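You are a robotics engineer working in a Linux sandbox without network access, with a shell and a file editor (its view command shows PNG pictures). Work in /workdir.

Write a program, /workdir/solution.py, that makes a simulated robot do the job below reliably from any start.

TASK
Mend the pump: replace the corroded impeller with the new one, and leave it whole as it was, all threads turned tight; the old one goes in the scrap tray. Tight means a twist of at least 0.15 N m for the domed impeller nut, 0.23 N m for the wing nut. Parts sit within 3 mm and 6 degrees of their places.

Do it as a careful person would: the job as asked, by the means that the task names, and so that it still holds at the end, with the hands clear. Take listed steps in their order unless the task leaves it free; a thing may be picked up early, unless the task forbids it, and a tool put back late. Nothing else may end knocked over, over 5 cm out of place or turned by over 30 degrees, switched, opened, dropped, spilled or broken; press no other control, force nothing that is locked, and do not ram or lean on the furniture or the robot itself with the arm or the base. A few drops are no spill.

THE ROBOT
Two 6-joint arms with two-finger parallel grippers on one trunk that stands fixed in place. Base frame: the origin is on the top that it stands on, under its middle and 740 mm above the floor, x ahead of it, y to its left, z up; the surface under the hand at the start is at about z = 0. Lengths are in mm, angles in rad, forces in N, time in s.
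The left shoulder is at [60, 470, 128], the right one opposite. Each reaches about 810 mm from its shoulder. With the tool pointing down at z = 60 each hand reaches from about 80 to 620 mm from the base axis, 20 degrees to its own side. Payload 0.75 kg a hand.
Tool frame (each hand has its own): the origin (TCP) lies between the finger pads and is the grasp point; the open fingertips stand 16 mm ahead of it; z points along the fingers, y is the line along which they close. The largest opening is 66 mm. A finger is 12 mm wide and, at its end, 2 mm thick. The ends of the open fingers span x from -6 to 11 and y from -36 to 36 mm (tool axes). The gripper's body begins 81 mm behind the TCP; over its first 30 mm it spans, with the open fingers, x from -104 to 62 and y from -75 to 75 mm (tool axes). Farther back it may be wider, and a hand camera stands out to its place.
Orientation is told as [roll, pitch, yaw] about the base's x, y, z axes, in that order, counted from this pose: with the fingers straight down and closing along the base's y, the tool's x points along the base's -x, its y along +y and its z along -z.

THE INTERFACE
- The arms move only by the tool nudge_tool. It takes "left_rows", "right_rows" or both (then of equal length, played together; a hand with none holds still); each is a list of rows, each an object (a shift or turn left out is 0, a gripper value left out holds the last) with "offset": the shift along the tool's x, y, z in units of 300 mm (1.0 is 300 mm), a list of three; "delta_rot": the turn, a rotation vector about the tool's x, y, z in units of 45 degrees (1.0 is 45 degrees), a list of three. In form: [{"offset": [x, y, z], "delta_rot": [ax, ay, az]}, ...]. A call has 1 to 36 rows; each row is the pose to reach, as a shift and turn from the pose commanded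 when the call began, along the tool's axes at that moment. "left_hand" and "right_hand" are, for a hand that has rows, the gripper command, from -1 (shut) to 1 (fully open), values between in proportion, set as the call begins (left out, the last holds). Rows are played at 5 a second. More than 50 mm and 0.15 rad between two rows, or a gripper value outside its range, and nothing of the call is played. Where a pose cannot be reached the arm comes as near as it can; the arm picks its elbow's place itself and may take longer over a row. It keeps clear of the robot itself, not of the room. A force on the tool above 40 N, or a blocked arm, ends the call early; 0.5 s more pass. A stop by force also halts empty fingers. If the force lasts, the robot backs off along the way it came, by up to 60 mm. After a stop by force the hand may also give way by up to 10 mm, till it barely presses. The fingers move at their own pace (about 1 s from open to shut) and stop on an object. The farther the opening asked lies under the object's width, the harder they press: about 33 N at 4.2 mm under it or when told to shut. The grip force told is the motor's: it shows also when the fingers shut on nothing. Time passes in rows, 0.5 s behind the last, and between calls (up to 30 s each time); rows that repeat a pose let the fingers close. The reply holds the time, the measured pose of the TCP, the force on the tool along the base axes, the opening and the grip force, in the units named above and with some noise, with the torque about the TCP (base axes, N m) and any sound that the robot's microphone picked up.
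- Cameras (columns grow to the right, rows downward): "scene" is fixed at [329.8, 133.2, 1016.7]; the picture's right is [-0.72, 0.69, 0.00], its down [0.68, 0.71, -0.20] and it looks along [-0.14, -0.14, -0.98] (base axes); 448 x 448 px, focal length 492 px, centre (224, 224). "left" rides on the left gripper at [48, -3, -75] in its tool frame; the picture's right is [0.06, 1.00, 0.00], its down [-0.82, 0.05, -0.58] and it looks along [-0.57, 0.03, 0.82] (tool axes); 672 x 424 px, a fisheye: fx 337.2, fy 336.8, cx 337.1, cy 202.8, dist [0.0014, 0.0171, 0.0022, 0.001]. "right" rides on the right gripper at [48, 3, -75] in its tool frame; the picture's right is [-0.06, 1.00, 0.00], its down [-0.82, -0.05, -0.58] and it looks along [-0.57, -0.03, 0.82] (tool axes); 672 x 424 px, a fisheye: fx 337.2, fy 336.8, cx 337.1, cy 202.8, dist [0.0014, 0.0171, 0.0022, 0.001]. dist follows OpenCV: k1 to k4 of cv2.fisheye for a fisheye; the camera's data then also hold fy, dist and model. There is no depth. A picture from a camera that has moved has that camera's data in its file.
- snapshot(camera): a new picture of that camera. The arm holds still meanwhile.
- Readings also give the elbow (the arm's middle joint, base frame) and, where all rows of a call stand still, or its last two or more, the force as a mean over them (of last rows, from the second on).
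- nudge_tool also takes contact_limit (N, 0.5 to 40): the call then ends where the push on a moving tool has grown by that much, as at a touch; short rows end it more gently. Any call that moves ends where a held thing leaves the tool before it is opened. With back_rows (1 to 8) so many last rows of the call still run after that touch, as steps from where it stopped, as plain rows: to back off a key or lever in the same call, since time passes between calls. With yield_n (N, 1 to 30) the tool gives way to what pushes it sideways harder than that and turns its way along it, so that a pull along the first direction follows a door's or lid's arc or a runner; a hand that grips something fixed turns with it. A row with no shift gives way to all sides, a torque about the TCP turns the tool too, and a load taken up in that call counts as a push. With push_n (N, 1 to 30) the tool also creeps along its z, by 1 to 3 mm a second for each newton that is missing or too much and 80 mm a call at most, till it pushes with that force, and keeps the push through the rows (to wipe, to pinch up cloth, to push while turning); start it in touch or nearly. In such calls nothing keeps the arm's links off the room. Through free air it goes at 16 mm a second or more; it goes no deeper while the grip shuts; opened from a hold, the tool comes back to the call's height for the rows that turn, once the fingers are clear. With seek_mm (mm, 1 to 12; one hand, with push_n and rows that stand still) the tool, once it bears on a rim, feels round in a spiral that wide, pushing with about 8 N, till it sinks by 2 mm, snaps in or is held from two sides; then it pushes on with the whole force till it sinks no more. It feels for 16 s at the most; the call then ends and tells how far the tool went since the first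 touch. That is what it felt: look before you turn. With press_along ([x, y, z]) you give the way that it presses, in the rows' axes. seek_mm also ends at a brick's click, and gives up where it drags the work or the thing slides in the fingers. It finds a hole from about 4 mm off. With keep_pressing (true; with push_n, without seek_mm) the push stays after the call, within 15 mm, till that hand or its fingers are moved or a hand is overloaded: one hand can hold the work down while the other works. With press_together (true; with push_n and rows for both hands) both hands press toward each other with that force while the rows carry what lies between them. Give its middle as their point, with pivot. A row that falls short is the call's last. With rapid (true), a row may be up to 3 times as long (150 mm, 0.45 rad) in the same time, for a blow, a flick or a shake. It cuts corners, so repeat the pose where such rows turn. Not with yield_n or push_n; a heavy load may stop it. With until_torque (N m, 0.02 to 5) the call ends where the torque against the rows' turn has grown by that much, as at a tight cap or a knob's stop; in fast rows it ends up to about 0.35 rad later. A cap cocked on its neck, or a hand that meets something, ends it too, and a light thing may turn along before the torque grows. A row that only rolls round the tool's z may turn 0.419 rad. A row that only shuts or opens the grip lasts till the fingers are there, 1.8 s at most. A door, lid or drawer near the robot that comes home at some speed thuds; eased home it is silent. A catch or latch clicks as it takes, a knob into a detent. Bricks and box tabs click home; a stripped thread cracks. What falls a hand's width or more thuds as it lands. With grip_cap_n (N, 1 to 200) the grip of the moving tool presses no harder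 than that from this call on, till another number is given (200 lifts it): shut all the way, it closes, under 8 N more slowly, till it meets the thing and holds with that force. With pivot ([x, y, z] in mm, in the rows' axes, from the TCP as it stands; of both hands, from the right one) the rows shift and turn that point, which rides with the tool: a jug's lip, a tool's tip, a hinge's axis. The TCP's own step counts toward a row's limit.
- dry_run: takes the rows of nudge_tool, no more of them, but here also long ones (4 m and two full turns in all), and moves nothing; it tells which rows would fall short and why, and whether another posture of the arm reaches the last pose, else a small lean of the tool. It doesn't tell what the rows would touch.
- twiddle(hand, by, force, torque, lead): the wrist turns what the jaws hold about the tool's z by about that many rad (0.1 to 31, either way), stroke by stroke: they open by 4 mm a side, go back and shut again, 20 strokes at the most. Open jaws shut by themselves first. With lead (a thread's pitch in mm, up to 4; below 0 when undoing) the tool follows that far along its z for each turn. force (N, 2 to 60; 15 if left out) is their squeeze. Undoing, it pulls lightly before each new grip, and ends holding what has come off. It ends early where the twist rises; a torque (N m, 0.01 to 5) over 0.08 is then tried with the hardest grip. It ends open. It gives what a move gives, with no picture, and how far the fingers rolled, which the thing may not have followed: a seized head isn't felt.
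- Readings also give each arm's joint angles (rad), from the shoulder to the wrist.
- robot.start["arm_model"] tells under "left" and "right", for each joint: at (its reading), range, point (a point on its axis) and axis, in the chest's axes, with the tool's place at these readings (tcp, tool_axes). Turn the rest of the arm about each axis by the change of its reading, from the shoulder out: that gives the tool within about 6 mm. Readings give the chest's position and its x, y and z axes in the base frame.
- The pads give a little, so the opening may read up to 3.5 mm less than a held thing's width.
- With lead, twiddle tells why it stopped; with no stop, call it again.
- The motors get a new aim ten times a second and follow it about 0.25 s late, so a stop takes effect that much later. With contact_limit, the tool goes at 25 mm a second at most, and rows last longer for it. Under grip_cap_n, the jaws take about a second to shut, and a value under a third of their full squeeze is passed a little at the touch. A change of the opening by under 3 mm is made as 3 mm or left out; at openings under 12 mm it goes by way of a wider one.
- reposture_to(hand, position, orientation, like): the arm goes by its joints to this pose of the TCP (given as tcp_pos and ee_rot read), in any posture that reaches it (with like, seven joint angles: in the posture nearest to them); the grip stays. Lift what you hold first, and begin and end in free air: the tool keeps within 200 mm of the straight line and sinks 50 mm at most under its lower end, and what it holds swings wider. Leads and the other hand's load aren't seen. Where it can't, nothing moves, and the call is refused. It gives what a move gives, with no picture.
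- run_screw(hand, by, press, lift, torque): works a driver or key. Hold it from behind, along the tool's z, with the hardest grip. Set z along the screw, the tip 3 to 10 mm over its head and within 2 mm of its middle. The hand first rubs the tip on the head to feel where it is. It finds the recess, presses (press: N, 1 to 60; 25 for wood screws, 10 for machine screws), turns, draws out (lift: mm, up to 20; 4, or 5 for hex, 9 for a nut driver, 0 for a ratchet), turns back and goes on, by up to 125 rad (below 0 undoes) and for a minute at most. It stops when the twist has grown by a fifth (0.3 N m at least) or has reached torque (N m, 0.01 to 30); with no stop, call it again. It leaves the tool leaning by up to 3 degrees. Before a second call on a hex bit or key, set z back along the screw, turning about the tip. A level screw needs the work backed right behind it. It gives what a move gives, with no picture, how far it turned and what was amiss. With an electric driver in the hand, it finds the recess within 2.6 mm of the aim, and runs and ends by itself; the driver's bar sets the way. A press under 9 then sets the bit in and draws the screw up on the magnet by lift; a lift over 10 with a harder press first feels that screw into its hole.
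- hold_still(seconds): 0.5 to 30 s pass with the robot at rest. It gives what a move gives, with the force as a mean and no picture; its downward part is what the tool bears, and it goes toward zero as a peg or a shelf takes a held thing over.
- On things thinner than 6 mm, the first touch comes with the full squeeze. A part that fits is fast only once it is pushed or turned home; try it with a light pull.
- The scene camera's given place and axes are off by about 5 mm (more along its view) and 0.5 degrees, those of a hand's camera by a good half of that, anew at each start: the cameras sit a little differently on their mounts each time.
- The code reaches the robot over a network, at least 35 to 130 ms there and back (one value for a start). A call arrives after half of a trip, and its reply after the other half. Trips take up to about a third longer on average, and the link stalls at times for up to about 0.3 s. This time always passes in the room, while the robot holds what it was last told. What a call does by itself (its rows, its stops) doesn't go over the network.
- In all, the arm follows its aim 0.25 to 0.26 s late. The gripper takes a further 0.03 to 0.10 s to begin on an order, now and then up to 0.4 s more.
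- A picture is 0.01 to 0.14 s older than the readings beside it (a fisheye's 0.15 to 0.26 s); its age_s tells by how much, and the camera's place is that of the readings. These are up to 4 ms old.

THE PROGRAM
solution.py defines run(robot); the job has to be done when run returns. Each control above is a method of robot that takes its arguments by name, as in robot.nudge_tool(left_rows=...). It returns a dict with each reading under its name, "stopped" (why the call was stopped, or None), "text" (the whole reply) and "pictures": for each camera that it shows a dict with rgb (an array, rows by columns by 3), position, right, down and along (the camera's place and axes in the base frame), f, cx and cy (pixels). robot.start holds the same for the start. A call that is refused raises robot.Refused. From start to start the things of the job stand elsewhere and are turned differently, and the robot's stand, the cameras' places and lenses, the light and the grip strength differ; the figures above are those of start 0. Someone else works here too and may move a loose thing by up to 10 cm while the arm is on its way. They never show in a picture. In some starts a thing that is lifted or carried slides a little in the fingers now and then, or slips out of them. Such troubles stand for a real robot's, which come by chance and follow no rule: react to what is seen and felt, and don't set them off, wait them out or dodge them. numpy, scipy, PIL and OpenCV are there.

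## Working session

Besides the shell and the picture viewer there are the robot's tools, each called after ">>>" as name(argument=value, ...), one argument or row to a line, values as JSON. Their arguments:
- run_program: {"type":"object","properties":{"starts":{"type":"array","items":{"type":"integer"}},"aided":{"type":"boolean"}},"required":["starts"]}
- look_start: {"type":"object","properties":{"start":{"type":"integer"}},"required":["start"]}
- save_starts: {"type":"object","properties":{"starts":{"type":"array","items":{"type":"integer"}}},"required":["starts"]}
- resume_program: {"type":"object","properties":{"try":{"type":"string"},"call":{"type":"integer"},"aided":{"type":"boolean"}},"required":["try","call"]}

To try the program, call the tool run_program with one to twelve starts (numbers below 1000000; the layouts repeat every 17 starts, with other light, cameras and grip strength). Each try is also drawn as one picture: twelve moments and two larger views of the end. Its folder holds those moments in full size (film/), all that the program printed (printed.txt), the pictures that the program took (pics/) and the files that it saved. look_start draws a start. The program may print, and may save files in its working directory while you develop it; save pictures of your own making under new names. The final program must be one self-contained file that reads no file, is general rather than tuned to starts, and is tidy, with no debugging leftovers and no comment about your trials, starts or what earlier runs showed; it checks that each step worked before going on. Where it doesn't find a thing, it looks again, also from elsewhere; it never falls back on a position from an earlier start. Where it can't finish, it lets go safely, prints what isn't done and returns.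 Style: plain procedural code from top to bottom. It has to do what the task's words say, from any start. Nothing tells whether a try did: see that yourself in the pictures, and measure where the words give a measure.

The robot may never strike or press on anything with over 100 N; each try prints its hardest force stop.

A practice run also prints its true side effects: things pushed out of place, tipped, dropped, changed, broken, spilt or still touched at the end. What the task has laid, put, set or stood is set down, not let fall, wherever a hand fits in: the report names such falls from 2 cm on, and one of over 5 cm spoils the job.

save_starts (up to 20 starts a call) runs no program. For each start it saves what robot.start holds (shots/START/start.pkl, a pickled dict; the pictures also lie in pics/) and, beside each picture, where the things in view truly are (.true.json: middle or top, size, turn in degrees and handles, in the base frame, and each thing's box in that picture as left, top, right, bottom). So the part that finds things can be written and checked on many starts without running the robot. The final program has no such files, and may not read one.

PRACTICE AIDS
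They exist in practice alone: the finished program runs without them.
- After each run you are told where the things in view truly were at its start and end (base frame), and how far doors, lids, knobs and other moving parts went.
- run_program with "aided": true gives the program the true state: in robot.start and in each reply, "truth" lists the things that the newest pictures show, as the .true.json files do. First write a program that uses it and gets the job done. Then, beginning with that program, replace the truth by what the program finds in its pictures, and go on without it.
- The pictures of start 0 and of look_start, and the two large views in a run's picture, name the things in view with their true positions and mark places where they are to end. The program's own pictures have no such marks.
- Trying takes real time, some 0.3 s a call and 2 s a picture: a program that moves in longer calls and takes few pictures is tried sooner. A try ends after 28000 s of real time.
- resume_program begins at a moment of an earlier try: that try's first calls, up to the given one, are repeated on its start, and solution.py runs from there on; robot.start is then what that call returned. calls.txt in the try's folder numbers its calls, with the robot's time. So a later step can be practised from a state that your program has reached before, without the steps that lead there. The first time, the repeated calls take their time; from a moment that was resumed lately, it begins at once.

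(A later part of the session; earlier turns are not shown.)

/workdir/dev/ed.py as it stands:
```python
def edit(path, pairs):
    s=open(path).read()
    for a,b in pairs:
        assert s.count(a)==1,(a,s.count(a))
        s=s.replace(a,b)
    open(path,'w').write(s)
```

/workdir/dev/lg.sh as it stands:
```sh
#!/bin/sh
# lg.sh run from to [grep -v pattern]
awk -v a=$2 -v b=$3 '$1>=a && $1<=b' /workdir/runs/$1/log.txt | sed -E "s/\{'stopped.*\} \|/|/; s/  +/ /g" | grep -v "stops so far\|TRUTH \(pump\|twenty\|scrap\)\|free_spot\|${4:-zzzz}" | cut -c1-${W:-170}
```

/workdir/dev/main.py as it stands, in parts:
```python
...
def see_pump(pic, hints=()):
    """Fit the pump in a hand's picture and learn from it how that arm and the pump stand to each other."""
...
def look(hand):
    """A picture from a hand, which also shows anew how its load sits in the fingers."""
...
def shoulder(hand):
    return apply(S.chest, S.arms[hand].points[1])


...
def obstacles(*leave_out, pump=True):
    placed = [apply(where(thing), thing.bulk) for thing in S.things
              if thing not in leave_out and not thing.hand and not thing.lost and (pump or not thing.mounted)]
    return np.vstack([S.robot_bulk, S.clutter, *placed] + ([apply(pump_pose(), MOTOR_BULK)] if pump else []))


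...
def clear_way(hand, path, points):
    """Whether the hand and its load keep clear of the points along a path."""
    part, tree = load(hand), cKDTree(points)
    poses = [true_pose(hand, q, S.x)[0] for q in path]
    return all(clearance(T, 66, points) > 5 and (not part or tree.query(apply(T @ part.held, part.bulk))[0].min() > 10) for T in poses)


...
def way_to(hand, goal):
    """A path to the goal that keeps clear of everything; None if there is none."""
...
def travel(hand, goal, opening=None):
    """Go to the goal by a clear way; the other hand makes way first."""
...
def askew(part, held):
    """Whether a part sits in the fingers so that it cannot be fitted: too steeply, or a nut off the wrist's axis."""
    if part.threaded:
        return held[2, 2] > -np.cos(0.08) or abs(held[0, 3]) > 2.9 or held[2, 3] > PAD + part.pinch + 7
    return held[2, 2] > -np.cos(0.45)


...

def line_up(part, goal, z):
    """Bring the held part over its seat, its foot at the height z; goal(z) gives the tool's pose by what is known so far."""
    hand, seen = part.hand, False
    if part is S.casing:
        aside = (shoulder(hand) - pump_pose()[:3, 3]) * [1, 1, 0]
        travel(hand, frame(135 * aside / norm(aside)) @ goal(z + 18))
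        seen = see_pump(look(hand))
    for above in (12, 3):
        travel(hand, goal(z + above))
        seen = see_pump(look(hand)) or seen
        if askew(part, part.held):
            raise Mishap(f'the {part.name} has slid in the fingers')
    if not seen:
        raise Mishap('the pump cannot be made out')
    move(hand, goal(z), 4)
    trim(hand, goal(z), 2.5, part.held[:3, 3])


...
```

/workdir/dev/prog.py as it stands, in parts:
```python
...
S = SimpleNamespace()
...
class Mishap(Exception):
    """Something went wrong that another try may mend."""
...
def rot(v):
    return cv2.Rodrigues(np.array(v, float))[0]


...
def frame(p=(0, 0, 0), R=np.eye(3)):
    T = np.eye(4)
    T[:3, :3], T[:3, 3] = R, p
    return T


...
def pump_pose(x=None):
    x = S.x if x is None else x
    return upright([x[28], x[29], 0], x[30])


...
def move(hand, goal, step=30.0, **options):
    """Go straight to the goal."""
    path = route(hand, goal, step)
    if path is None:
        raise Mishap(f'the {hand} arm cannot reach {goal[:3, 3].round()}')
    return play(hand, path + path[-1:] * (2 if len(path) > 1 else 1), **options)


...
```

```bash
cd /workdir/dev; W=210 ./lg.sh 099_start385 445 493 | cut -c1-210
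```

```text
 445 851.9 - travel right [ 73.2 -199.9 102.8] yaw -0.1 lean 0.0 55 => None | r [ 75. -199.9 100.8] yaw 0.2 lean 0.4 q6 1.44 F [-0.6, -0.6, 0.6] T [-0.05, 0.04, 0.05] w 54.7 g 0.1
 446 851.9 fit WING_NUT pic446 score 0.70 n 191 [ 250.2 -179. -1.2] yaw 61.0 lean 0.1 off [ 0.2 0.1 -2.2 -0.1 0.1 0.2]
 446 851.9 fit WING_NUT pic446 score 0.72 n 197 [ 290.8 -104.8 -1.2] yaw -90.6 lean 0.2 off [-1.4 -0.1 -1.5 0.2 0.1 -0. ]
 446 851.9 fit IMPELLER pic446 score 0.00 n 0 [177. 182. 7.1] yaw 89.7 lean 0.0 off [-0. -0. -0. 0. -0. 0.]
 446 851.9 fit CASING pic446 score 0.77 n 244 [ 70.4 -200.7 1.2] yaw 90.0 lean 0.2 off [-0.9 0.4 -0.6 -0.1 -0.2 0.1]
 446 851.9 - see_loose pic446 casing => True 
 447 853.7 - travel right [ 72.8 -200.8 68.2] yaw 0.0 lean 0.0 55 => None | r [ 72.7 -200.2 69.4] yaw 0.1 lean 0.3 q6 1.46 F [0.0, 0.5, 0.7] T [-0.05, -0.03, 0.05] w 54.7 g 0.0
 448 853.7 fit WING_NUT pic448 score 0.69 n 193 [ 250.2 -178.8 -0.6] yaw 61.3 lean 0.2 off [ 0.4 0.1 -1.7 0.2 -0. 0.5]
 448 853.7 fit WING_NUT pic448 score 0.74 n 204 [ 291.3 -104.4 -0.8] yaw -89.8 lean 0.3 off [-1.8 0.4 -1.1 0.1 -0.3 0.8]
 448 853.7 fit IMPELLER pic448 score 0.00 n 0 [177. 182. 7.1] yaw 89.7 lean 0.0 off [-0. -0. -0. 0. -0. 0.]
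 448 853.7 fit CASING pic448 score 0.73 n 231 [ 70.6 -200.5 1.2] yaw 90.0 lean 0.3 off [ 0.3 -0.1 -0. -0.3 0. -0. ]
 448 853.7 - see_loose pic448 casing => True 
 453 859.4 - trim right [ 72.9 -200.5 52.2] yaw -0.0 lean 0.0 1.00 => None | miss [ 0.3 -0.9 -0.7 -0.5 -0.1 0.1]
 454 859.4 TRUTH blue pump casing (56.0, -199.0, 29.0, 90.0, 0)
 454 861.0 - shut_on right 35.30 2.50 => None r [ 72.6 -199.4 53.7] yaw -0.1 lean 0.7 q6 1.45 F [-0.8, 0.1, 0.4] T [0.05, 0.03, 0.0] w 35.2 g 33.4
 455 861.0 fit CASING pic455 score 0.65 n 223 [ 70.8 -199.4 0.8] yaw 90.1 lean 0.2 off [ 1.2 -0.1 -0.1 -0.2 0. 0.1]
 455 861.0 fit CASING pic455 score 0.65 n 223 [ 70.8 -199.4 0.8] yaw 90.1 lean 0.3 off 
 456 861.0 TRUTH blue pump casing (56.0, -199.0, 74.0, 90.0, 0)
 456 863.1 - target_now casing None => [144.3 -21.4 96. ] yaw 89.8 lean 0.0 
 456 863.1 > line_up casing <lambda> 142.00
 457 863.1 TRUTH blue pump casing (105.0, -162.0, 29.0, 93.0, 0)
 457 863.1 !! stopped in row 9 (right hand): the held thing left the tool; the commanded pose is now the measured one ['heard: thud', 'stopped in row 9 (right hand): the held thing left the tool; the commanded 
 457 865.4 PRINT Mishap: the casing has slipped out of the fingers.
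 457 865.4 > back_off
 457 865.4 > hunt casing
 458 866.3 - travel left [310.1 399.5 320. ] yaw -0.0 lean 0.0 => None | l [309.4 399.2 320.2] yaw -0.0 lean 0.1 q6 0.28 F [-0.6, -0.4, -3.4] T [0.04, -0.05, 0.02] w 42.2 g 0.1
 459 869.3 - travel right [ 309.9 -399.5 320. ] yaw -0.0 lean 0.0 => None | r [ 309. -399.9 319.3] yaw -0.0 lean 0.3 q6 0.20 F [-1.2, 0.0, -1.1] T [0.03, -0.06, -0.05] w 0.0 g 24.0
 460 869.3 - newcomers casing => [[ 131.4 -161.8 40. ]] 
 460 869.3 > inspect casing
 461 873.7 - travel right [ 131.4 -161.8 98. ] yaw 60.0 lean 0.0 55 => None | r [ 131.3 -161.6 96.2] yaw 60.5 lean 0.5 q6 0.22 F [0.0, 0.3, 0.4] T [-0.03, 0.03, 0.02] w 55.4 g 0.1
 462 873.7 TRUTH shaft seal (141.0, -21.0, 103.0, 110.0, 0)
 462 873.7 fit WING_NUT pic462 score 0.74 n 56 [ 248.7 -179. 0.2] yaw 60.9 lean 0.2 off [-0.5 1.4 -0.8 -0.1 0.2 0.2]
 462 873.7 fit WING_NUT pic462 score 0.00 n 0 [ 290.8 -106.1 0.3] yaw -90.6 lean 0.0 off [ 0. 0. -0. 0. 0. 0.]
 462 873.7 fit IMPELLER pic462 score 0.35 n 270 [166.9 179.6 -5.1] yaw 87.8 lean 0.4 off [ -2.5 10. -12.2 0.4 0.2 -1.9]
 462 873.7 fit CASING pic462 score 0.31 n 226 [ 120.8 -162.5 0.8] yaw -1.4 lean 0.6 off [-10.9 -0.5 0.8 -0.3 -0.5 -1.4]
 462 873.7 fit CASING pic462 score 0.71 n 219 [ 120. -161.9 0.8] yaw 93.0 lean 0.5 off 
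 462 873.7 fit CASING pic462 score 0.71 n 219 [ 120. -161.9 0.8] yaw 93.0 lean 0.4 off 
 462 873.7 fit CASING pic462 score 0.44 n 222 [ 121.4 -165.3 1. ] yaw 89.4 lean 3.5 off 
 462 873.7 fit CASING pic462 score 0.71 n 219 [ 120. -161.9 0.9] yaw 93.0 lean 0.5 off 
 462 873.7 fit CASING pic462 score 0.71 n 219 [ 120. -161.9 0.9] yaw 93.0 lean 0.5 off 
 462 873.7 - see_loose pic462 casing => True 
 462 873.7 - plan casing left None => [None, inf] 
 462 873.7 - plan casing right None => [ns, 2.39] 
 462 873.7 > take casing right ns
 463 881.2 - travel right [ 120.8 -172.3 101.1] yaw 92.9 lean 11.5 55 => None | r [ 120.5 -172.6 101.3] yaw 92.6 lean 11.8 q6 -0.40 F [0.7, -0.1, 1.5] T [-0.01, -0.01, -0.04] w 55.4 g 0.1
 464 881.2 fit WING_NUT pic464 score 0.77 n 184 [ 249.3 -178.6 0.1] yaw 60.3 lean 0.3 off [ 0. 1.1 -1. -0.3 -0.1 -0.5]
 464 881.2 fit WING_NUT pic464 score 0.76 n 171 [ 290.2 -104.7 -0.7] yaw -91.5 lean 0.4 off [-1.4 -0.7 -1. 0.4 -0. -1. ]
 464 881.2 fit IMPELLER pic464 score 0.35 n 312 [159.5 184.8 13.2] yaw 92.0 lean 0.8 off [ 2.5 17.5 6.1 0.1 -0.8 2.3]
 464 881.2 fit CASING pic464 score 0.75 n 238 [ 120.2 -161.3 0.7] yaw 92.7 lean 0.4 off [ 0.5 -0. -0.1 0. -0.4 -0.3]
 464 881.2 - see_loose pic464 casing => True 
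 465 883.0 - travel right [ 120.4 -165. 67.6] yaw 92.7 lean 11.5 55 => None | r [ 120.6 -165.5 68. ] yaw 92.8 lean 11.4 q6 -0.40 F [0.2, 0.1, 1.1] T [-0.06, -0.02, 0.02] w 55.4 g 0.0
 466 883.0 fit WING_NUT pic466 score 0.74 n 186 [ 249.2 -178.4 0. ] yaw 60.3 lean 0.1 off [ 0.2 1.3 -1. 0. -0.1 -0.4]
 466 883.0 fit WING_NUT pic466 score 0.75 n 142 [ 290.5 -104.4 -0.9] yaw -91.8 lean 0.1 off [-1.7 -0.4 -1.2 -0. -0.1 -1.2]
 466 883.0 fit IMPELLER pic466 score 0.28 n 286 [162.8 188.5 23.3] yaw 91.7 lean 0.6 off [ 6.5 14.1 16.2 0.4 0.5 2. ]
 466 883.0 fit CASING pic466 score 0.65 n 221 [ 120.1 -161.1 0.7] yaw 92.7 lean 0.5 off [ 0.1 0.2 0. -0.1 -0.5 0.1]
 466 883.0 - see_loose pic466 casing => True 
 469 886.7 - trim right [ 120.1 -161.7 51.9] yaw 92.7 lean 11.5 1.00 => None | miss [-0.2 0.7 0.7 0.2 -0.1 0.1]
 470 886.7 TRUTH blue pump casing (104.0, -162.0, 29.0, 93.0, 0)
 470 888.3 - shut_on right 35.30 2.50 => None r [ 119.9 -162.2 50.9] yaw 92.6 lean 11.2 q6 -0.40 F [0.1, -0.8, -0.3] T [0.01, -0.01, -0.01] w 35.2 g 33.2
 471 888.3 fit CASING pic471 score 0.59 n 195 [ 119.6 -160.9 0.8] yaw 92.5 lean 0.7 off [-0.4 0.2 0.1 0.5 -0.6 -0.2]
 471 888.3 fit CASING pic471 score 0.59 n 196 [ 120. -160.1 0.2] yaw 93.1 lean 0.8 off 
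 472 888.3 TRUTH blue pump casing (105.0, -170.0, 73.0, 93.0, 0)
 472 890.3 - target_now casing None => [144.3 -21.4 96. ] yaw 89.8 lean 0.0 
 472 890.3 > line_up casing <lambda> 142.00
 473 890.3 TRUTH blue pump casing (103.0, -153.0, 184.0, 90.0, 1)
 473 893.0 - travel right [ 119.2 -154.4 210.1] yaw 89.8 lean 10.7 => None | r [ 118.7 -153.8 207. ] yaw 89.8 lean 10.4 q6 -0.28 F [0.1, -1.9, -4.0] T [0.04, 0.02, 0.02] w 35.2 g 33.0
 474 893.0 fit CASING pic474 score 0.60 n 196 [ 118.7 -153.3 156.3] yaw 89.7 lean 0.3 off [ 0.1 0. -0.2 -0.3 0.1 -0.1]
 474 893.0 fit CASING pic474 score 0.60 n 196 [ 118.7 -153.3 156.3] yaw 89.7 lean 0.3 off 
 474 893.0 fit pump pic474 score 0.59 n 54 [142.2 -26.7 -7. ] yaw 89.9 lean 0.2 off [-4.8 2. -7. 0. 0.2 0.1]
 475 893.0 TRUTH blue pump casing (127.0, -20.0, 178.0, 90.0, 1)
 475 897.3 - travel right [144.2 -21.8 204.3] yaw 89.9 lean 10.7 => None | r [142.9 -21.3 200. ] yaw 90.3 lean 10.2 q6 -0.28 F [0.6, 0.8, -1.2] T [-0.09, 0.01, -0.01] w 35.2 g 33.1
 476 897.3 fit CASING pic476 score 0.60 n 195 [143.4 -21. 149.5] yaw 90.3 lean 0.7 off [-0. 0.1 -0. -0.1 0. 0. ]
 476 897.3 fit CASING pic476 score 0.59 n 194 [143.4 -21. 149.5] yaw 90.3 lean 0.7 off 
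 476 897.3 fit pump pic476 score 0.00 n 0 [144.3 -21.4 0. ] yaw 89.8 lean 0.0 off [-0. -0. 0. -0. 0. 0.]
 477 897.3 TRUTH blue pump casing (130.0, -20.0, 172.0, 90.0, 1)
 477 898.6 - travel right [144.3 -21.8 195.3] yaw 89.9 lean 10.8 => None | r [145.9 -21.6 194.8] yaw 89.7 lean 10.7 q6 -0.28 F [0.2, 3.8, -1.7] T [-0.07, -0.04, -0.02] w 35.2 g 33.2
 478 898.6 fit CASING pic478 score 0.59 n 195 [145.7 -21.1 144.3] yaw 89.6 lean 0.3 off [ 0. -0.1 -0. 0.1 -0. 0. ]
 478 898.6 fit CASING pic478 score 0.60 n 196 [146.1 -20.4 143.7] yaw 90.1 lean 0.3 off 
 478 898.6 fit pump pic478 score 0.00 n 0 [144.3 -21.4 0. ] yaw 89.8 lean 0.0 off [ 0. -0. 0. 0. 0. 0.]
 478 898.6 PRINT Mishap: the pump cannot be made out.
 478 898.6 > back_off
 479 898.6 TRUTH blue pump casing (130.0, -20.0, 192.0, 90.0, 1)
 479 900.4 - target_now casing None => [144.3 -21.4 96. ] yaw 89.8 lean 0.0 
 479 900.4 > line_up casing <lambda> 142.00
 480 900.4 TRUTH blue pump casing (104.0, -155.0, 191.0, 90.0, 0)
 480 904.1 - travel right [ 119.3 -154.4 210.4] yaw 89.8 lean 10.7 => None | r [ 118.9 -156.6 214.7] yaw 89.6 lean 11.5 q6 -0.28 F [0.3, 0.7, -3.4] T [0.0, -0.06, -0.02] w 35.2 g 33.2
 481 904.1 fit CASING pic481 score 0.59 n 197 [ 119.1 -154.9 164.2] yaw 89.6 lean 1.0 off [-0.1 0. -0. -0.1 -0.1 0. ]
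 481 904.1 fit CASING pic481 score 0.60 n 197 [ 119.1 -154.9 164.2] yaw 89.6 lean 1.0 off 
 481 904.1 fit pump pic481 score 0.51 n 55 [144.1 -21.1 0.4] yaw 89.9 lean 0.1 off [ 0.3 0.4 0.4 -0.1 -0. 0.1]
 482 904.1 TRUTH blue pump casing (129.0, -18.0, 177.0, 90.0, 1)
 482 908.4 - travel right [144.3 -21.7 204.4] yaw 89.8 lean 10.7 => None | r [144.6 -19.4 199.1] yaw 90.1 lean 10.2 q6 -0.28 F [-0.6, 1.1, -1.3] T [-0.04, -0.03, -0.04] w 35.2 g 33.4
 483 908.4 fit CASING pic483 score 0.61 n 195 [144.6 -19.4 148.3] yaw 90.1 lean 0.8 off [-0. 0.1 0. -0. 0.1 0. ]
 483 908.4 fit CASING pic483 score 0.61 n 195 [144.6 -19.4 148.3] yaw 90.1 lean 0.8 off 
 483 908.4 fit pump pic483 score 0.00 n 0 [144.3 -21.4 0. ] yaw 89.8 lean 0.0 off [ 0. -0. 0. 0. -0. 0.]
 484 908.4 TRUTH blue pump casing (129.0, -20.0, 172.0, 90.0, 1)
 484 909.7 - travel right [144.4 -21.7 195.3] yaw 89.8 lean 10.8 => None | r [145.2 -21.9 194.3] yaw 89.9 lean 10.4 q6 -0.28 F [0.4, 3.1, -1.3] T [0.04, 0.03, -0.01] w 35.2 g 32.6
 485 909.7 fit CASING pic485 score 0.60 n 195 [145.3 -21.5 143.8] yaw 89.9 lean 0.3 off [-0. -0. -0. -0. -0.1 -0. ]
 485 909.7 fit CASING pic485 score 0.60 n 197 [145.8 -20.7 143.2] yaw 90.4 lean 0.3 off 
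 485 909.7 fit pump pic485 score 0.00 n 0 [144.3 -21.4 0. ] yaw 89.8 lean 0.0 off [ 0. 0. 0. -0. -0. 0.]
 485 909.7 PRINT Mishap: the pump cannot be made out.
 485 909.7 > back_off
 486 909.7 TRUTH blue pump casing (130.0, -21.0, 189.0, 90.0, 1)
 486 911.6 - target_now casing None => [144.3 -21.4 96. ] yaw 89.8 lean 0.0 
 486 911.6 > line_up casing <lambda> 142.00
 487 911.6 TRUTH blue pump casing (104.0, -154.0, 191.0, 90.0, 0)
 487 915.3 - travel right [ 119.4 -154.4 210.3] yaw 89.8 lean 10.7 => None | r [ 118.8 -155.1 213.9] yaw 89.9 lean 11.5 q6 -0.29 F [0.7, 1.6, -2.3] T [0.0, -0.04, 0.04] w 35.2 g 33.1
 488 915.3 fit CASING pic488 score 0.59 n 195 [ 119.1 -153.8 163.9] yaw 89.8 lean 0.7 off [ 0. -0.1 0. 0.1 0. -0. ]
 488 915.3 fit CASING pic488 score 0.59 n 195 [ 119.1 -153.8 163.9] yaw 89.8 lean 0.7 off 
 488 915.3 fit pump pic488 score 0.54 n 54 [143.9 -21.1 0.3] yaw 89.9 lean 0.1 off [ 0.3 0.6 0.3 -0.1 0. 0.1]
 489 915.3 TRUTH blue pump casing (129.0, -20.0, 178.0, 90.0, 1)
 489 919.7 - travel right [144.3 -21.7 204.3] yaw 89.9 lean 10.8 => None | r [145.5 -21.3 200.1] yaw 89.8 lean 10.2 q6 -0.28 F [-0.1, -0.1, -1.7] T [-0.05, 0.04, -0.04] w 35.2 g 33.3
 490 919.7 fit CASING pic490 score 0.58 n 195 [145.3 -21. 149.5] yaw 89.8 lean 0.7 off [-0.1 0. 0. 0.1 0. 0. ]
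 490 919.7 fit CASING pic490 score 0.59 n 196 [145.8 -20.2 148.8] yaw 90.3 lean 0.4 off 
 490 919.7 fit pump pic490 score 0.00 n 0 [144.3 -21.4 0. ] yaw 89.8 lean 0.0 off [-0. -0. -0. 0. 0. 0.]
 491 919.7 TRUTH blue pump casing (129.0, -21.0, 171.0, 90.0, 1)
 491 920.9 - travel right [144.3 -21.6 195.3] yaw 89.9 lean 10.8 => None | r [145.1 -22.4 193.9] yaw 89.6 lean 10.6 q6 -0.28 F [0.3, 3.2, -2.3] T [0.0, -0.04, 0.04] w 35.2 g 32.8
 492 920.9 fit CASING pic492 score 0.59 n 195 [144.9 -21.9 143.4] yaw 89.5 lean 0.2 off [ 0. -0. -0.1 0. -0. -0. ]
 492 920.9 fit CASING pic492 score 0.61 n 197 [145.3 -21.1 142.9] yaw 90.0 lean 0.1 off 
 492 920.9 fit pump pic492 score 0.00 n 0 [144.3 -21.4 0. ] yaw 89.8 lean 0.0 off [ 0. -0. 0. -0. -0. 0.]
 492 920.9 PRINT Mishap: the pump cannot be made out.
 492 920.9 > back_off
 493 920.9 TRUTH blue pump casing (129.0, -20.0, 191.0, 90.0, 1)
 493 922.7 - target_now casing None => [144.3 -21.4 96. ] yaw 89.8 lean 0.0 
 493 922.7 > line_up casing <lambda> 142.00
```

View /workdir/runs/099_start385/film.png

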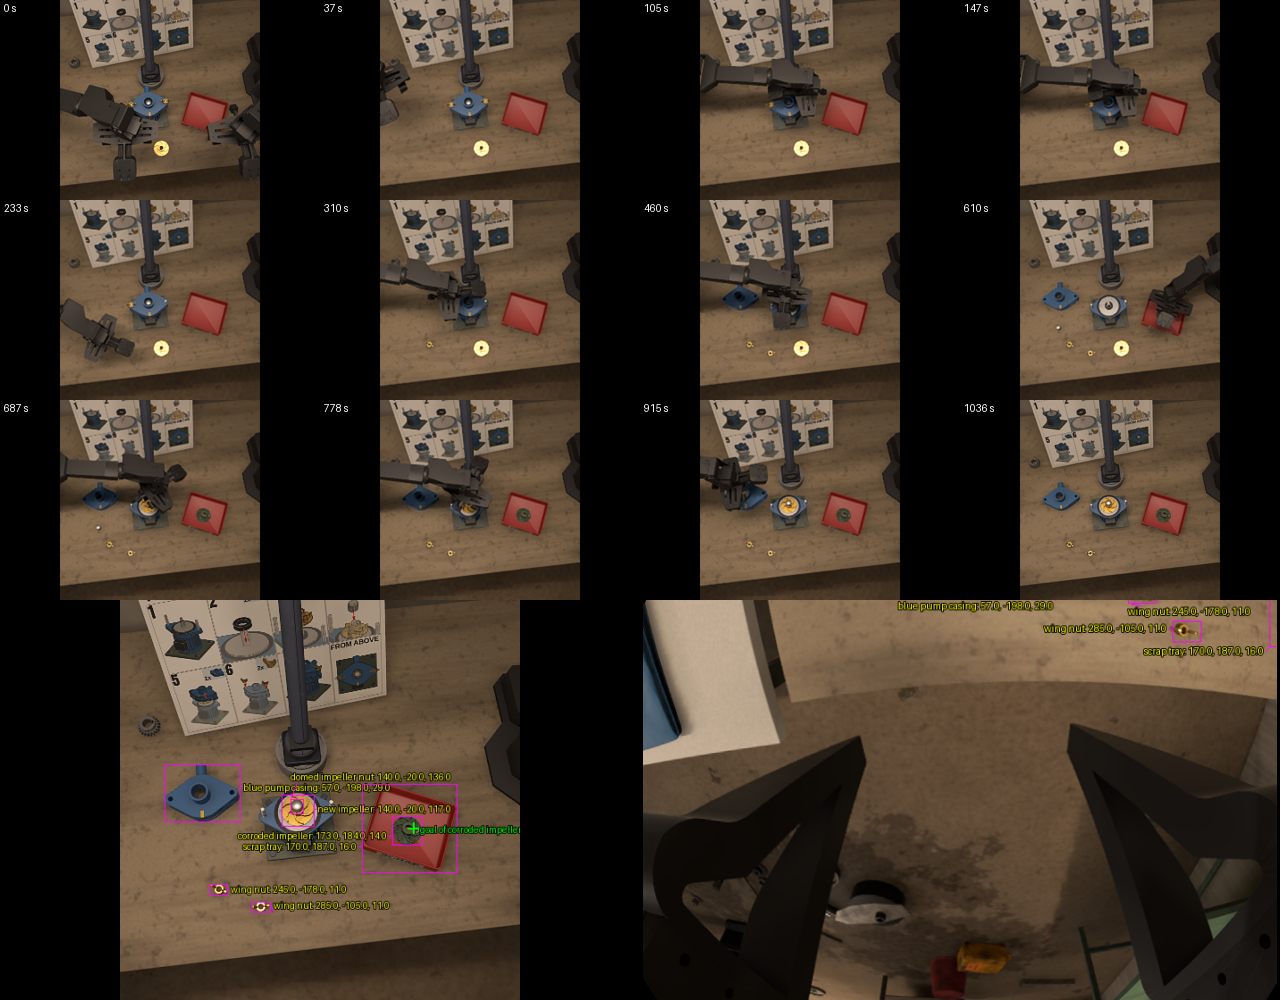

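```bash
cd /workdir/dev; python - <<'E'
from ed import edit
edit('main.py', [('''def line_up(part, goal, z):
    """Bring the held part over its seat, its foot at the height z; goal(z) gives the tool's pose by what is known so far."""
    hand, seen = part.hand, False
    if part is S.casing:
        aside = (shoulder(hand) - pump_pose()[:3, 3]) * [1, 1, 0]
        travel(hand, frame(135 * aside / norm(aside)) @ goal(z + 18))
        seen = see_pump(look(hand))
    for above in (12, 3):
        travel(hand, goal(z + above))
        seen = see_pump(look(hand)) or seen
        if askew(part, part.held):
            raise Mishap(f'the {part.name} has slid in the fingers')
    if not seen:
        raise Mishap('the pump cannot be made out')
    move(hand, goal(z), 4)
''', '''def look_from_beside(hand, over):
    """Look at the pump from one side of the pose `over` after another, until it is made out."""
    aside = (shoulder(hand) - pump_pose()[:3, 3]) * [1, 1, 0]
    for a in (0, 0.6, -0.6, 1.2, -1.2):
        T = frame(rot([0, 0, a]) @ aside * 135 / norm(aside)) @ over
        path = way_to(hand, T)
        if path and clear_way(hand, path[-1:], obstacles()):
            travel(hand, T)
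            if see_pump(look(hand)):
                return


def line_up(part, goal, z):
    """Bring the held part over its seat, its foot at the height z; goal(z) gives the tool's pose by what is known so far.
    The casing hides the pump from above, and so may a glare."""
    hand, seen = part.hand, False
    if part is not S.casing:
        travel(hand, goal(z + 12))
        seen = see_pump(look(hand))
    if not seen:
        look_from_beside(hand, goal(z + 18))
        travel(hand, goal(z + 12))
    travel(hand, goal(z + 3))
    see_pump(look(hand))
    if askew(part, part.held):
        raise Mishap(f'the {part.name} has slid in the fingers')
    move(hand, goal(z), 4)
''')])
E
grep -h -A14 "> line_up" ../runs/09[789]_*/log.txt | grep -v TRUTH | awk '/> line_up/{p=$5; k=0} /fit pump/{k++; if(k==1) print p, $7, $9}' | sort | awk '{n[$1]++; if($2<0.47||$3<65) {bad[$1]++; print}} END{for(k in n) print k, n[k], bad[k]}' | tail -30; grep "==== step" ../runs/099_start385/log.txt
```

```text
casing 0.48 56
casing 0.50 54
casing 0.51 55
casing 0.53 57
casing 0.54 54
casing 0.57 54
casing 0.57 54
casing 0.59 54
casing 0.59 57
casing 0.60 57
casing 0.61 53
new 39 
wing 71 
domed 37 
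casing 46 11
   0    0.0  ======== step 0 survey cpu 1
  26   86.4  ======== step 1 lay_aside wing nut cpu 26
 116  248.9  ======== step 2 lay_aside wing nut cpu 30
 190  400.4  ======== step 3 lay_aside casing cpu 39
 212  435.6  ======== step 4 lay_aside domed nut cpu 43
 286  578.2  ======== step 5 scrap corroded impeller cpu 47
 315  618.9  ======== step 6 push_on new impeller cpu 52
 362  701.4  ======== step 7 screw_on domed nut cpu 62
 444  847.6  ======== step 8 push_on casing cpu 67
 548 1010.6  ======== step 9 clear_away cpu 85
```

```bash
cd /workdir/dev; python - <<'E'
from ed import edit
edit('main.py', [('''by what is known so far.
    The casing hides the pump from above, and so may a glare."""
    hand, seen = part.hand, False
    if part is not S.casing:
        travel(hand, goal(z + 12))
        seen = see_pump(look(hand))
    if not seen:
        look_from_beside(hand, goal(z + 18))
        travel(hand, goal(z + 12))
    travel(hand, goal(z + 3))
    see_pump(look(hand))
    if askew(part, part.held):
        raise Mishap(f'the {part.name} has slid in the fingers')
''', '''by what is known so far."""
    hand = part.hand
    if part is S.casing:
        look_from_beside(hand, goal(z + 18))
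    for above in (12, 3):
        travel(hand, goal(z + above))
        see_pump(look(hand))
        if askew(part, part.held):
            raise Mishap(f'the {part.name} has slid in the fingers')
'''), ('''"""Look at the pump from one side of the pose `over` after another, until it is made out."""''', '''"""The held casing hides the pump from the pose `over`, so look from one side after another until it is made out."""''')])
E
cat > x50.py <<'E'
RESUME = ('099_start385', 444)
LAST = 9
E
./build.sh dbg x50.py || ./build.sh dbg dev/x50.py; cat build.sh; tail -3 ../solution.py
```

```text
#!/bin/sh
# build.sh [dbg [experiment]]
cd /workdir
cat dev/core.py dev/main.py > dev/prog.py
if [ -n "$1" ]; then cat dev/prog.py dev/dbg.py $2 > solution.py; else cp dev/prog.py solution.py; fi
    _print(f"end t {S.now['t']} calls {D.n} cpu {time.process_time():.0f}")
RESUME = ('099_start385', 444)
LAST = 9
cat: x50.py: No such file or directory
```

>>> resume_program(
  try="099_start385",
  call=444,
  aided=true,
)

```text
start 385: the program ran to its end; ended at 922 s after 54 calls; force stops 0; side effects: none; picture: runs/100_start385/film.png
truly, at the start (base frame, mm): new impeller middle [279.0, 10.0, 10.0], turned -32.0 degrees; blue pump casing middle [128.0, -20.0, 125.0], turned 90.0 degrees; domed impeller nut middle [140.0, -20.0, 136.0], turned 90.0 degrees; wing nut middle [140.0, -78.0, 138.0], turned 90.0 degrees; wing nut middle [140.0, 38.0, 138.0], turned 90.0 degrees; corroded impeller middle [140.0, -20.0, 117.0], turned 90.0 degrees; scrap top [170.0, 187.0, 4.0], turned 66.0 degrees; scrap tray middle [170.0, 187.0, 16.0], turned 66.0 degrees
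truly, at the end (base frame, mm): new impeller middle [140.0, -20.0, 117.0], turned 89.0 degrees; blue pump casing middle [129.0, -20.0, 125.0], turned 90.0 degrees; domed impeller nut middle [140.0, -20.0, 136.0], turned -129.0 degrees; wing nut middle [285.0, -105.0, 11.0], turned -91.0 degrees; wing nut middle [245.0, -178.0, 11.0], turned -120.0 degrees; corroded impeller middle [173.0, 184.0, 14.0], turned 89.0 degrees; scrap top [170.0, 187.0, 4.0], turned 66.0 degrees; scrap tray middle [170.0, 187.0, 16.0], turned 66.0 degrees
[453] Mishap: the casing has slipped out of the fingers.
end t 921.7 calls 498 cpu 6
```

```bash
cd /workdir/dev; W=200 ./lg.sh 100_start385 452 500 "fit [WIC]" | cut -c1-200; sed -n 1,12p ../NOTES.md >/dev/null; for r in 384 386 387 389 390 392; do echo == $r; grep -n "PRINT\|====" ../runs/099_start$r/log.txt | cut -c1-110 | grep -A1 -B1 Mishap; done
```

```text
 452 857.0 TRUTH blue pump casing (56.0, -200.0, 75.0, 90.0, 0)
 452 859.0 - target_now casing None => [144.3 -21.4 96. ] yaw 89.8 lean 0.0 
 452 859.0 > line_up casing <lambda> 142.00
 453 859.0 TRUTH blue pump casing (103.0, -166.0, 29.0, 92.0, 0)
 453 859.0 !! stopped in row 9 (right hand): the held thing left the tool; the commanded pose is now the measured one ['heard: thud', 'stopped in row 9 (right hand): the held thing left the tool; the 
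 453 861.2 PRINT Mishap: the casing has slipped out of the fingers.
 453 861.2 > back_off
 453 861.2 > hunt casing
 454 862.1 - travel left [310.1 399.5 320. ] yaw -0.0 lean 0.0 => None | l [309.8 399.5 320.3] yaw -0.0 lean 0.2 q6 0.28 F [-2.0, -0.2, -1.4] T [-0.01, -0.01, 0.01] w 42.2 g 0.1
 455 865.1 - travel right [ 309.9 -399.5 320. ] yaw -0.0 lean 0.0 => None | r [ 308.6 -399.4 320.2] yaw 0.2 lean 0.2 q6 0.20 F [-1.0, -0.3, -1.5] T [0.01, -0.03, -0.05] w 0.0 g 23.7
 456 865.1 - newcomers casing => [[ 129.9 -164.5 40. ]] 
 456 865.1 > inspect casing
 457 869.4 - travel right [ 129.9 -164.5 98. ] yaw 60.0 lean 0.0 55 => None | r [ 130.7 -165.3 95. ] yaw 60.0 lean 0.6 q6 0.22 F [1.6, 0.5, 0.9] T [-0.03, -0.01, -0.02] w 55.4 g 0.0
 458 869.4 TRUTH shaft seal (141.0, -21.0, 103.0, 110.0, 0)
 458 869.4 - see_loose pic458 casing => True 
 458 869.4 - plan casing left None => [None, inf] 
 458 869.4 - plan casing right None => [ns, 2.29] 
 458 869.4 > take casing right ns
 459 873.4 - travel right [ 118.5 -176.4 101.2] yaw 92.0 lean 11.5 55 => None | r [ 118.8 -176.6 101.4] yaw 91.7 lean 11.3 q6 -0.36 F [0.0, 0.2, 0.3] T [-0.02, -0.02, -0.04] w 55.4 g 0.0
 460 873.4 - see_loose pic460 casing => True 
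 461 875.2 - travel right [ 118.2 -168.8 67.6] yaw 91.8 lean 11.5 55 => None | r [ 119.1 -168.5 68.1] yaw 91.6 lean 11.4 q6 -0.37 F [0.8, 0.4, 0.2] T [-0.03, -0.01, -0.02] w 55.4 g 0.0
 462 875.2 - see_loose pic462 casing => True 
 466 879.8 - trim right [ 118.2 -165.3 52. ] yaw 91.7 lean 11.5 1.00 => None | miss [ 0.2 -0.6 -0.1 -0.5 0.1 -0.5]
 467 881.4 - shut_on right 35.30 2.50 => None r [ 117.7 -165.2 51.8] yaw 92.2 lean 11.8 q6 -0.38 F [-0.5, -1.1, 0.2] T [0.12, -0.06, -0.01] w 35.2 g 33.3
 469 881.4 TRUTH blue pump casing (102.0, -175.0, 72.0, 91.0, 0)
 469 883.4 - target_now casing None => [144.3 -21.4 96. ] yaw 89.8 lean 0.0 
 469 883.4 > line_up casing <lambda> 142.00
 470 883.4 TRUTH blue pump casing (103.0, -152.0, 184.0, 90.0, 1)
 470 885.7 - travel right [ 119.3 -153.6 211.2] yaw 90.3 lean 11.3 => None | r [ 117.7 -152.3 208.5] yaw 90.7 lean 11.0 q6 -0.30 F [-0.7, -2.5, -3.7] T [-0.05, 0.03, 0.02] w 35.2 g 32.4
 471 885.7 fit pump pic471 score 0.61 n 50 [142.2 -27.2 -7.6] yaw 89.8 lean 0.2 off [-5.4 2. -7.6 0.1 0.2 0. ]
 472 885.7 TRUTH blue pump casing (183.0, -143.0, 188.0, 90.0, 1)
 472 888.0 - travel right [ 198.5 -144.5 211.2] yaw 90.3 lean 11.3 => None | r [ 198.3 -144.3 211.4] yaw 90.3 lean 11.2 q6 -0.54 F [-0.8, -2.0, -4.5] T [0.04, -0.04, -0.05] w 35.2 g 33.1
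 473 888.0 fit pump pic473 score 0.47 n 56 [143.6 -21.8 -0.2] yaw 89.8 lean 0.1 off [-0.2 0.6 -0.2 0. 0.1 -0. ]
 474 888.0 TRUTH blue pump casing (34.0, -116.0, 186.0, 90.0, 0)
 474 890.3 - travel right [ 48.7 -116.3 211.2] yaw 90.3 lean 11.3 => None | r [ 48.4 -116. 210.1] yaw 90.4 lean 11.4 q6 -0.04 F [0.0, -1.3, -3.5] T [0.01, 0.01, 0.03] w 35.2 g 32.9
 475 890.3 fit pump pic475 score 0.78 n 143 [144.4 -20.2 0.2] yaw 90.1 lean 0.3 off [ 1.1 0.5 0.2 -0.3 -0.1 0.3]
 476 890.3 TRUTH blue pump casing (129.0, -19.0, 181.0, 90.0, 1)
 476 895.4 - travel right [144. -21. 205.3] yaw 90.4 lean 11.1 => None | r [144.1 -20.7 204. ] yaw 90.7 lean 10.8 q6 -0.29 F [0.7, -0.7, -2.7] T [-0.01, 0.04, 0.02] w 35.2 g 33.0
 477 895.4 fit pump pic477 score 0.00 n 0 [144. -21.6 -0. ] yaw 89.8 lean 0.0 off [-0. 0. -0. 0. 0. 0.]
 478 895.4 TRUTH blue pump casing (128.0, -20.0, 171.0, 90.0, 1)
 478 896.7 - travel right [144. -21. 196.5] yaw 90.3 lean 11.1 => None | r [144.1 -21.8 194.5] yaw 90.0 lean 10.8 q6 -0.28 F [0.7, 3.1, -2.3] T [-0.01, 0.04, 0.07] w 35.2 g 33.0
 479 896.7 fit pump pic479 score 0.00 n 0 [144. -21.6 0. ] yaw 89.8 lean 0.0 off [-0. 0. -0. 0. 0. 0.]
 480 896.7 TRUTH blue pump casing (128.0, -20.0, 170.0, 90.0, 0)
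 483 900.8 - trim right [144. -21. 193.4] yaw 90.3 lean 11.2 2.50 [10.5 0.1 50.3] => None | miss [ 0.3 0.4 -0.1 -0.1 -0.1 -0.2]
 483 900.8 < line_up => None [-0.4 0.3 46.1] yaw 0.2 lean 0.1
 484 900.8 TRUTH blue pump casing (129.0, -20.0, 161.0, 90.0, 1)
 485 902.4 TRUTH blue pump casing (128.0, -20.0, 154.0, 90.0, 1)
 486 903.9 TRUTH blue pump casing (129.0, -20.0, 146.0, 90.0, 1)
 487 905.5 TRUTH blue pump casing (128.0, -20.0, 138.0, 90.0, 1)
 488 907.0 TRUTH blue pump casing (128.0, -20.0, 131.0, 90.0, 1)
 489 908.6 TRUTH blue pump casing (129.0, -20.0, 125.0, 90.0, 0)
 490 910.1 TRUTH blue pump casing (129.0, -19.0, 125.0, 90.0, 0)
 490 911.7 - press right 7 => None | r [144.5 -20.9 147.4] yaw 90.6 lean 12.0 q6 -0.30 F [-1.1, -5.1, 11.1] T [-0.2, 0.13, 0.13] w 35.2 g 33.8
 491 911.7 > release casing
 495 916.2 - back_on_pump pic495 casing => True 
 496 917.3 - travel left [310.1 399.5 320. ] yaw -0.0 lean 0.0 => None | l [309.9 399.8 320.4] yaw 0.1 lean 0.2 q6 0.28 F [0.7, 0.3, 0.1] T [-0.01, -0.03, 0.01] w 42.2 g 0.1
 497 921.7 - travel right [ 309.9 -399.5 320. ] yaw -0.0 lean 0.0 => None | r [ 308.2 -399. 322.5] yaw -0.0 lean 0.7 q6 0.20 F [-2.1, 0.1, -1.9] T [0.04, -0.04, 0.03] w 55.0 g 0.0
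== 384
497: 314  627.5  ======== step 6 push_on new impeller cpu 50
528: 325  649.5  PRINT Mishap: the new impeller has slipped out of the fingers.
607: 362  720.0  ======== step 7 screw_on domed nut cpu 59
635: 372  744.4  PRINT Mishap: the domed nut has slipped out of the fingers.
817: 497  970.6  ======== step 8 push_on casing cpu 77
== 386
500: 331  659.2  ======== step 6 push_on new impeller cpu 47
531: 345  682.2  PRINT Mishap: the new impeller has slipped out of the fingers.
647: 390  762.3  ======== step 7 screw_on domed nut cpu 64
== 387
447: 287  584.0  ======== step 5 scrap corroded impeller cpu 47
462: 301  606.8  PRINT Mishap: the corroded impeller has slipped out of the fingers.
555: 339  678.2  ======== step 6 push_on new impeller cpu 67
--
931: 600 1113.9  ======== step 10 screw_on wing nut cpu 83
966: 610 1132.3  PRINT Mishap: the wing nut has slipped out of the fingers.
1027: 626 1164.7  PRINT Mishap: the wing nut has slipped out of the fingers.
1243: 751 1381.2  PRINT The pump is mended.
== 389
317: 199  411.4  ======== step 3 lay_aside casing cpu 31
340: 211  437.2  PRINT Mishap: its place on the bench is taken.
371: 226  461.2  ======== step 4 lay_aside domed nut cpu 40
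--
507: 338  662.5  ======== step 6 push_on new impeller cpu 50
519: 340  669.0  PRINT Mishap: the new impeller lies otherwise than it seemed.
592: 388  750.1  ======== step 7 screw_on domed nut cpu 57
== 390
708: 443  850.1  ======== step 9 screw_on wing nut cpu 63
726: 445  856.5  PRINT Mishap: the wing nut is not where it was.
887: 543 1042.0  ======== step 10 screw_on wing nut cpu 76
== 392
499: 322  622.3  ======== step 6 push_on new impeller cpu 46
546: 340  654.7  PRINT Mishap: the new impeller has slipped out of the fingers.
633: 381  729.2  ======== step 7 screw_on domed nut cpu 62
749: 476  895.0  ======== step 8 push_on casing cpu 67
772: 486  908.8  PRINT Mishap: the casing has slipped out of the fingers.
850: 533  985.9  ======== step 9 screw_on wing nut cpu 72
```

```bash
cd /workdir/runs; cat 04[08]_*/printed.txt 057_*/printed.txt 061_*/printed.txt 067_*/printed.txt 09[789]_*/printed.txt | sed -e 's/^\[[0-9]*\] //' -e 's/[0-9.-]\+/N/g' | grep -v "^end" | cut -c1-110 | sort | uniq -c | sort -rn; echo; echo "pump fits inside unscrew (score n):"; cat 061_*/log.txt 067_*/log.txt 09[789]_*/log.txt | awk '/> unscrew/{u=1;k=0} /shut_on/{u=0} u&&/fit pump/{k++; print k, $7, $9}' | sort -k2 -n | head -8; echo "wing fits in unscrew"; cat 061_*/log.txt 067_*/log.txt 09[789]_*/log.txt | awk '/> unscrew wing/{u=1;k=0} /^.*> (put_aside|hover)/{u=0} u&&/fit WING_NUT/{k++; if(k<3) print k, $7, $9}' | sort -k2 -n | head -8; echo "seated fits"; cat 061_*/log.txt 067_*/log.txt 09[789]_*/log.txt | grep -B1 "back_on_pump" | grep " fit " | awk '{print $4, $7, $9}' | sort -k1,1 -k2,2n | awk '{c[$1]++; if(c[$1]<=6) print}'
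```

```text
     90 The pump is mendedN
     12 Mishap: the pump cannot be made outN
     12 Mishap: the new impeller lies otherwise than it seemedN
     11 Mishap: the corroded impeller is not where it wasN
      9 Mishap: the wing nut has slipped out of the fingersN
      9 Mishap: the right arm cannot reach [N  N N]N
      8 Mishap: the casing has slipped out of the fingersN
      5 Mishap: the new impeller has slipped out of the fingersN
      5 Mishap: the domed nut lies otherwise than it seemedN
      4 Mishap: the wing nut slipped out of the fingersN
      4 Mishap: the fingers closed to N mm instead of N
      4 Mishap: the domed nut is not where it wasN
      4 Mishap: the domed nut has slipped out of the fingersN
      4 Mishap: the corroded impeller has slipped out of the fingersN
      4 Mishap: the casing slipped out of the fingersN
      4 Mishap: stopped in row N (right hand): the force on the tool passed its limit at N N (the readings are from af
      3 Mishap: the wing nut is not where it wasN
      3 Mishap: the corroded impeller slipped out of the fingersN
      3 Mishap: the casing is not where it wasN
      2 Stopped: it went wrong too oftenN Not done: put the corroded impeller in the scrap tray; fit the new impeller;
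      2 Mishap: the right hand finds no clear way to [ N N  N]N
      2 Mishap: the new impeller has slid in the fingersN
      2 Mishap: the domed nut slipped out of the fingersN
      2 Mishap: stopped in row N (right hand): the held thing left the tool; the commanded pose is now the measured on
      1 Traceback (most recent call last):
      1 The hands could not be taken clearN
      1 Stopped: the new impeller is nowhere to be seenN Not done: fit the new impeller; screw the domed nut on; put t
      1 Stopped: no hand can get at the domed nutN Not done: screw the domed nut on; put the casing back; screw a wing
      1 Stopped: it went wrong too oftenN Not done: put the casing back; screw a wing nut on; screw a wing nut onN
      1 Mishap: the wing nut lies otherwise than it seemedN
      1 Mishap: the wing nut has slid in the fingersN
      1 Mishap: the wing nut hangs by its wingsN
      1 Mishap: the right hand finds no clear way to [ N N   N]N
      1 Mishap: the new impeller slipped out of the fingersN
      1 Mishap: stopped in row N (left hand): the force on the tool passed its limit at N N (the readings are from aft
      1 Mishap: right hand out of reach, approached as far as the arm canN
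      1 Mishap: its place on the bench is takenN
      1 Mishap: it does not sit on its seatN
      1 Mishap: it does not come to standN
      1 KeyError: 'left'
      1   File "solutionNpy", line N, in survey
      1   File "solutionNpy", line N, in run
      1   File "solutionNpy", line N, in persist
      1   File "<frozen runpy>", line N, in _run_module_as_main
      1   File "<frozen runpy>", line N, in _run_code
      1     ~~~~~~~^^^^^^^^^^^^^^^
      1     return step(*arguments)
      1     persist(*steps[N][N:])
      1     got = runpyNrun_path("solutionNpy")["run"](Robot())
      1     calibrated = {hand: calibrate_mount(picture(SNnow['pictures'][hand], hand)) for hand in HANDS}
      1                                                 ~~~~~~~~~~~~~~~~~^^^^^^

pump fits inside unscrew (score n):
2 0.53 357
1 0.55 242
1 0.55 267
1 0.55 317
2 0.55 320
1 0.56 245
1 0.56 334
2 0.56 343
wing fits in unscrew
2 0.51 154
2 0.52 169
2 0.52 174
1 0.53 186
2 0.53 159
2 0.53 160
1 0.54 173
1 0.54 179
seated fits
CASING 0.62 238
CASING 0.63 234
CASING 0.63 236
CASING 0.63 250
CASING 0.64 245
CASING 0.65 221
DOMED_NUT 0.58 120
DOMED_NUT 0.60 121
DOMED_NUT 0.61 116
DOMED_NUT 0.61 120
DOMED_NUT 0.62 118
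DOMED_NUT 0.62 120
IMPELLER 0.50 338
IMPELLER 0.51 323
IMPELLER 0.51 334
IMPELLER 0.51 344
IMPELLER 0.52 333
IMPELLER 0.53 333
WING_NUT 0.54 195
WING_NUT 0.55 200
WING_NUT 0.56 189
WING_NUT 0.56 198
WING_NUT 0.56 198
WING_NUT 0.56 200
```

```bash
cd /workdir/dev; ./build.sh dbg; cp core.py core_101.py; cp main.py main_101.py; W=200 ./lg.sh 099_start389 207 226 "fit [WI]" | cut -c1-180; ls ../runs/099_start389/pics | grep -n png | sed -n 50,64p | tr '\n' ' '
```

```text
 207 423.4 TRUTH blue pump casing (172.0, 71.0, 125.0, -90.0, 0)
 207 425.1 - shut_on left 35.30 2.50 => None l [164.4 71.2 146.9] yaw 0.0 lean 0.8 q6 1.33 F [0.9, -2.9, 0.9] T [0.19, -0.01, -0.02] w 35.4 g 31.4
 208 425.1 fit CASING pic208 score 0.61 n 232 [162.4 71.2 96.3] yaw -90.4 lean 0.3 off [-0.5 0. 0.4 0.3 0.1 -0.1]
 208 425.1 fit CASING pic208 score 0.61 n 232 [162.5 71.3 96.1] yaw -90.4 lean 0.5 off 
 209 425.1 TRUTH blue pump casing (171.0, 71.0, 153.0, -90.0, 0)
 209 429.3 - target_now casing [ 60. 230. 0.] => [ 60. 230. 0.] yaw -90.0 lean 0.0 
 209 429.3 > put_aside casing [left]
 209 429.3 - target_now casing [ 60. 230. 0.] => [ 60. 230. 0.] yaw -90.0 lean 0.0 
 209 429.3 > hover casing [ 60. 230. 0.] yaw -90.0 lean 0.0 60
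 210 429.3 TRUTH blue pump casing (65.0, 234.0, 71.0, -89.0, 6)
 210 437.2 - travel left [ 62.2 230.2 110.6] yaw 0.5 lean 1.0 => None | l [ 60.6 235.8 110.4] yaw 0.2 lean 0.7 q6 1.58 F [-0.4, -0.4, -2.1] T [0.06, 0.0, -0.02] w 35.4 g 31.9
 211 437.2 fit CASING pic211 score 0.25 n 222 [ 57.2 234.2 58.2] yaw -91.0 lean 0.2 off [ 1.7 -1.3 -1.4 -0.2 0. -0.7]
 211 437.2 fit CASING pic211 score 0.44 n 223 [ 54.3 235. 44.7] yaw -89.8 lean 4.1 off 
 211 437.2 PRINT Mishap: its place on the bench is taken.
 211 437.2 > back_off
 212 437.2 TRUTH blue pump casing (65.0, 234.0, 119.0, -89.0, 6)
 212 440.6 - target_now casing [140. 270. 0.] => [140. 270. 0.] yaw -120.0 lean 0.0 
 212 440.6 > put_aside casing [left]
 212 440.6 - target_now casing [140. 270. 0.] => [140. 270. 0.] yaw -120.0 lean 0.0 
 212 440.6 > hover casing [140. 270. 0.] yaw -120.0 lean 0.0 60
 213 440.6 TRUTH blue pump casing (147.0, 264.0, 67.0, -119.0, 6)
 213 444.7 - travel left [142. 269. 110.6] yaw -29.5 lean 1.0 => None | l [144.9 268.7 106.4] yaw -29.5 lean 1.4 q6 0.64 F [-0.7, 0.4, -2.1] T [-0.01, -0.01, 0.0] w 35.4 g 32.1
 214 444.7 fit CASING pic214 score 0.27 n 224 [140.3 269.4 55.5] yaw -120.3 lean 1.4 off [ 0.7 -1.7 -0.4 -0.8 -0.8 -0.4]
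 214 444.7 fit CASING pic214 score 0.62 n 222 [137.8 270.8 40.3] yaw -119.5 lean 5.9 off 
 214 444.7 > set_down casing [140. 270. 0.] yaw -120.0 lean 0.0
 214 444.7 > hover casing [140. 270. 0.] yaw -120.0 lean 0.0 14
 215 444.7 TRUTH blue pump casing (147.0, 262.0, 42.0, -119.0, 0)
 215 446.6 - travel left [140.5 269.4 80.6] yaw -30.0 lean 5.3 => None | l [140.2 267.5 80.3] yaw -29.3 lean 5.4 q6 0.80 F [1.6, -0.2, -1.1] T [0.01, 0.05, 0.01] w 35.4 g 31.7
 216 446.6 fit CASING pic216 score 0.60 n 221 [139.9 268.4 13.6] yaw -119.3 lean 0.3 off [ 0.1 -0.1 0.1 0.1 0. -0. ]
 216 446.6 fit CASING pic216 score 0.61 n 221 [139.9 268.4 13.6] yaw -119.3 lean 0.2 off 
 217 446.6 TRUTH blue pump casing (148.0, 262.0, 33.0, -119.0, 0)
 218 448.6 TRUTH blue pump casing (149.0, 262.0, 29.0, -119.0, 0)
 219 450.0 TRUTH blue pump casing (150.0, 261.0, 29.0, -119.0, 0)
 219 451.5 - press left 4.50 => None | l [143.6 267. 66.5] yaw -29.2 lean 5.8 q6 0.80 F [-1.2, 5.9, 19.0] T [0.12, 0.09, 0.02] w 35.4 g 32.3
 219 451.5 > release casing
 223 456.2 fit CASING pic223 score 0.69 n 250 [142.8 267.5 0.2] yaw -119.2 lean 0.2 off [ 0.1 -0.3 0.2 0.2 0. 0.1]
 223 456.2 - see_loose pic223 casing => True 
 224 460.2 - travel left [310. 399.5 320. ] yaw -0.0 lean 0.0 => None | l [310.9 399.7 318.2] yaw -0.6 lean 1.6 q6 0.27 F [-0.8, -0.7, -1.4] T [-0.01, -0.03, -0.04] w 55.3 g 0.1
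 225 461.2 - travel right [ 310. -399.5 320. ] yaw -0.0 lean 0.0 => None | r [ 308.5 -400.9 319.8] yaw 0.0 lean 0.1 q6 0.25 F [-0.8, -0.3, -1.2] T [-0.04, 0.04, 0.02] w 42.0 g 0.1
 226 461.2 ======== step 4 lay_aside domed nut cpu 40
 226 461.2 > unscrew domed nut
100:369_right.png 102:377_right.png 104:378_right.png 106:381_scene.png 108:383_left.png 110:388_right.png 112:390_right.png 114:398_right.png 116:401_right.png 118:403_right.png 120:426_right.png 122:430_right.png 124:433_scene.png 126:435_left.png 128:437_left.png 
```

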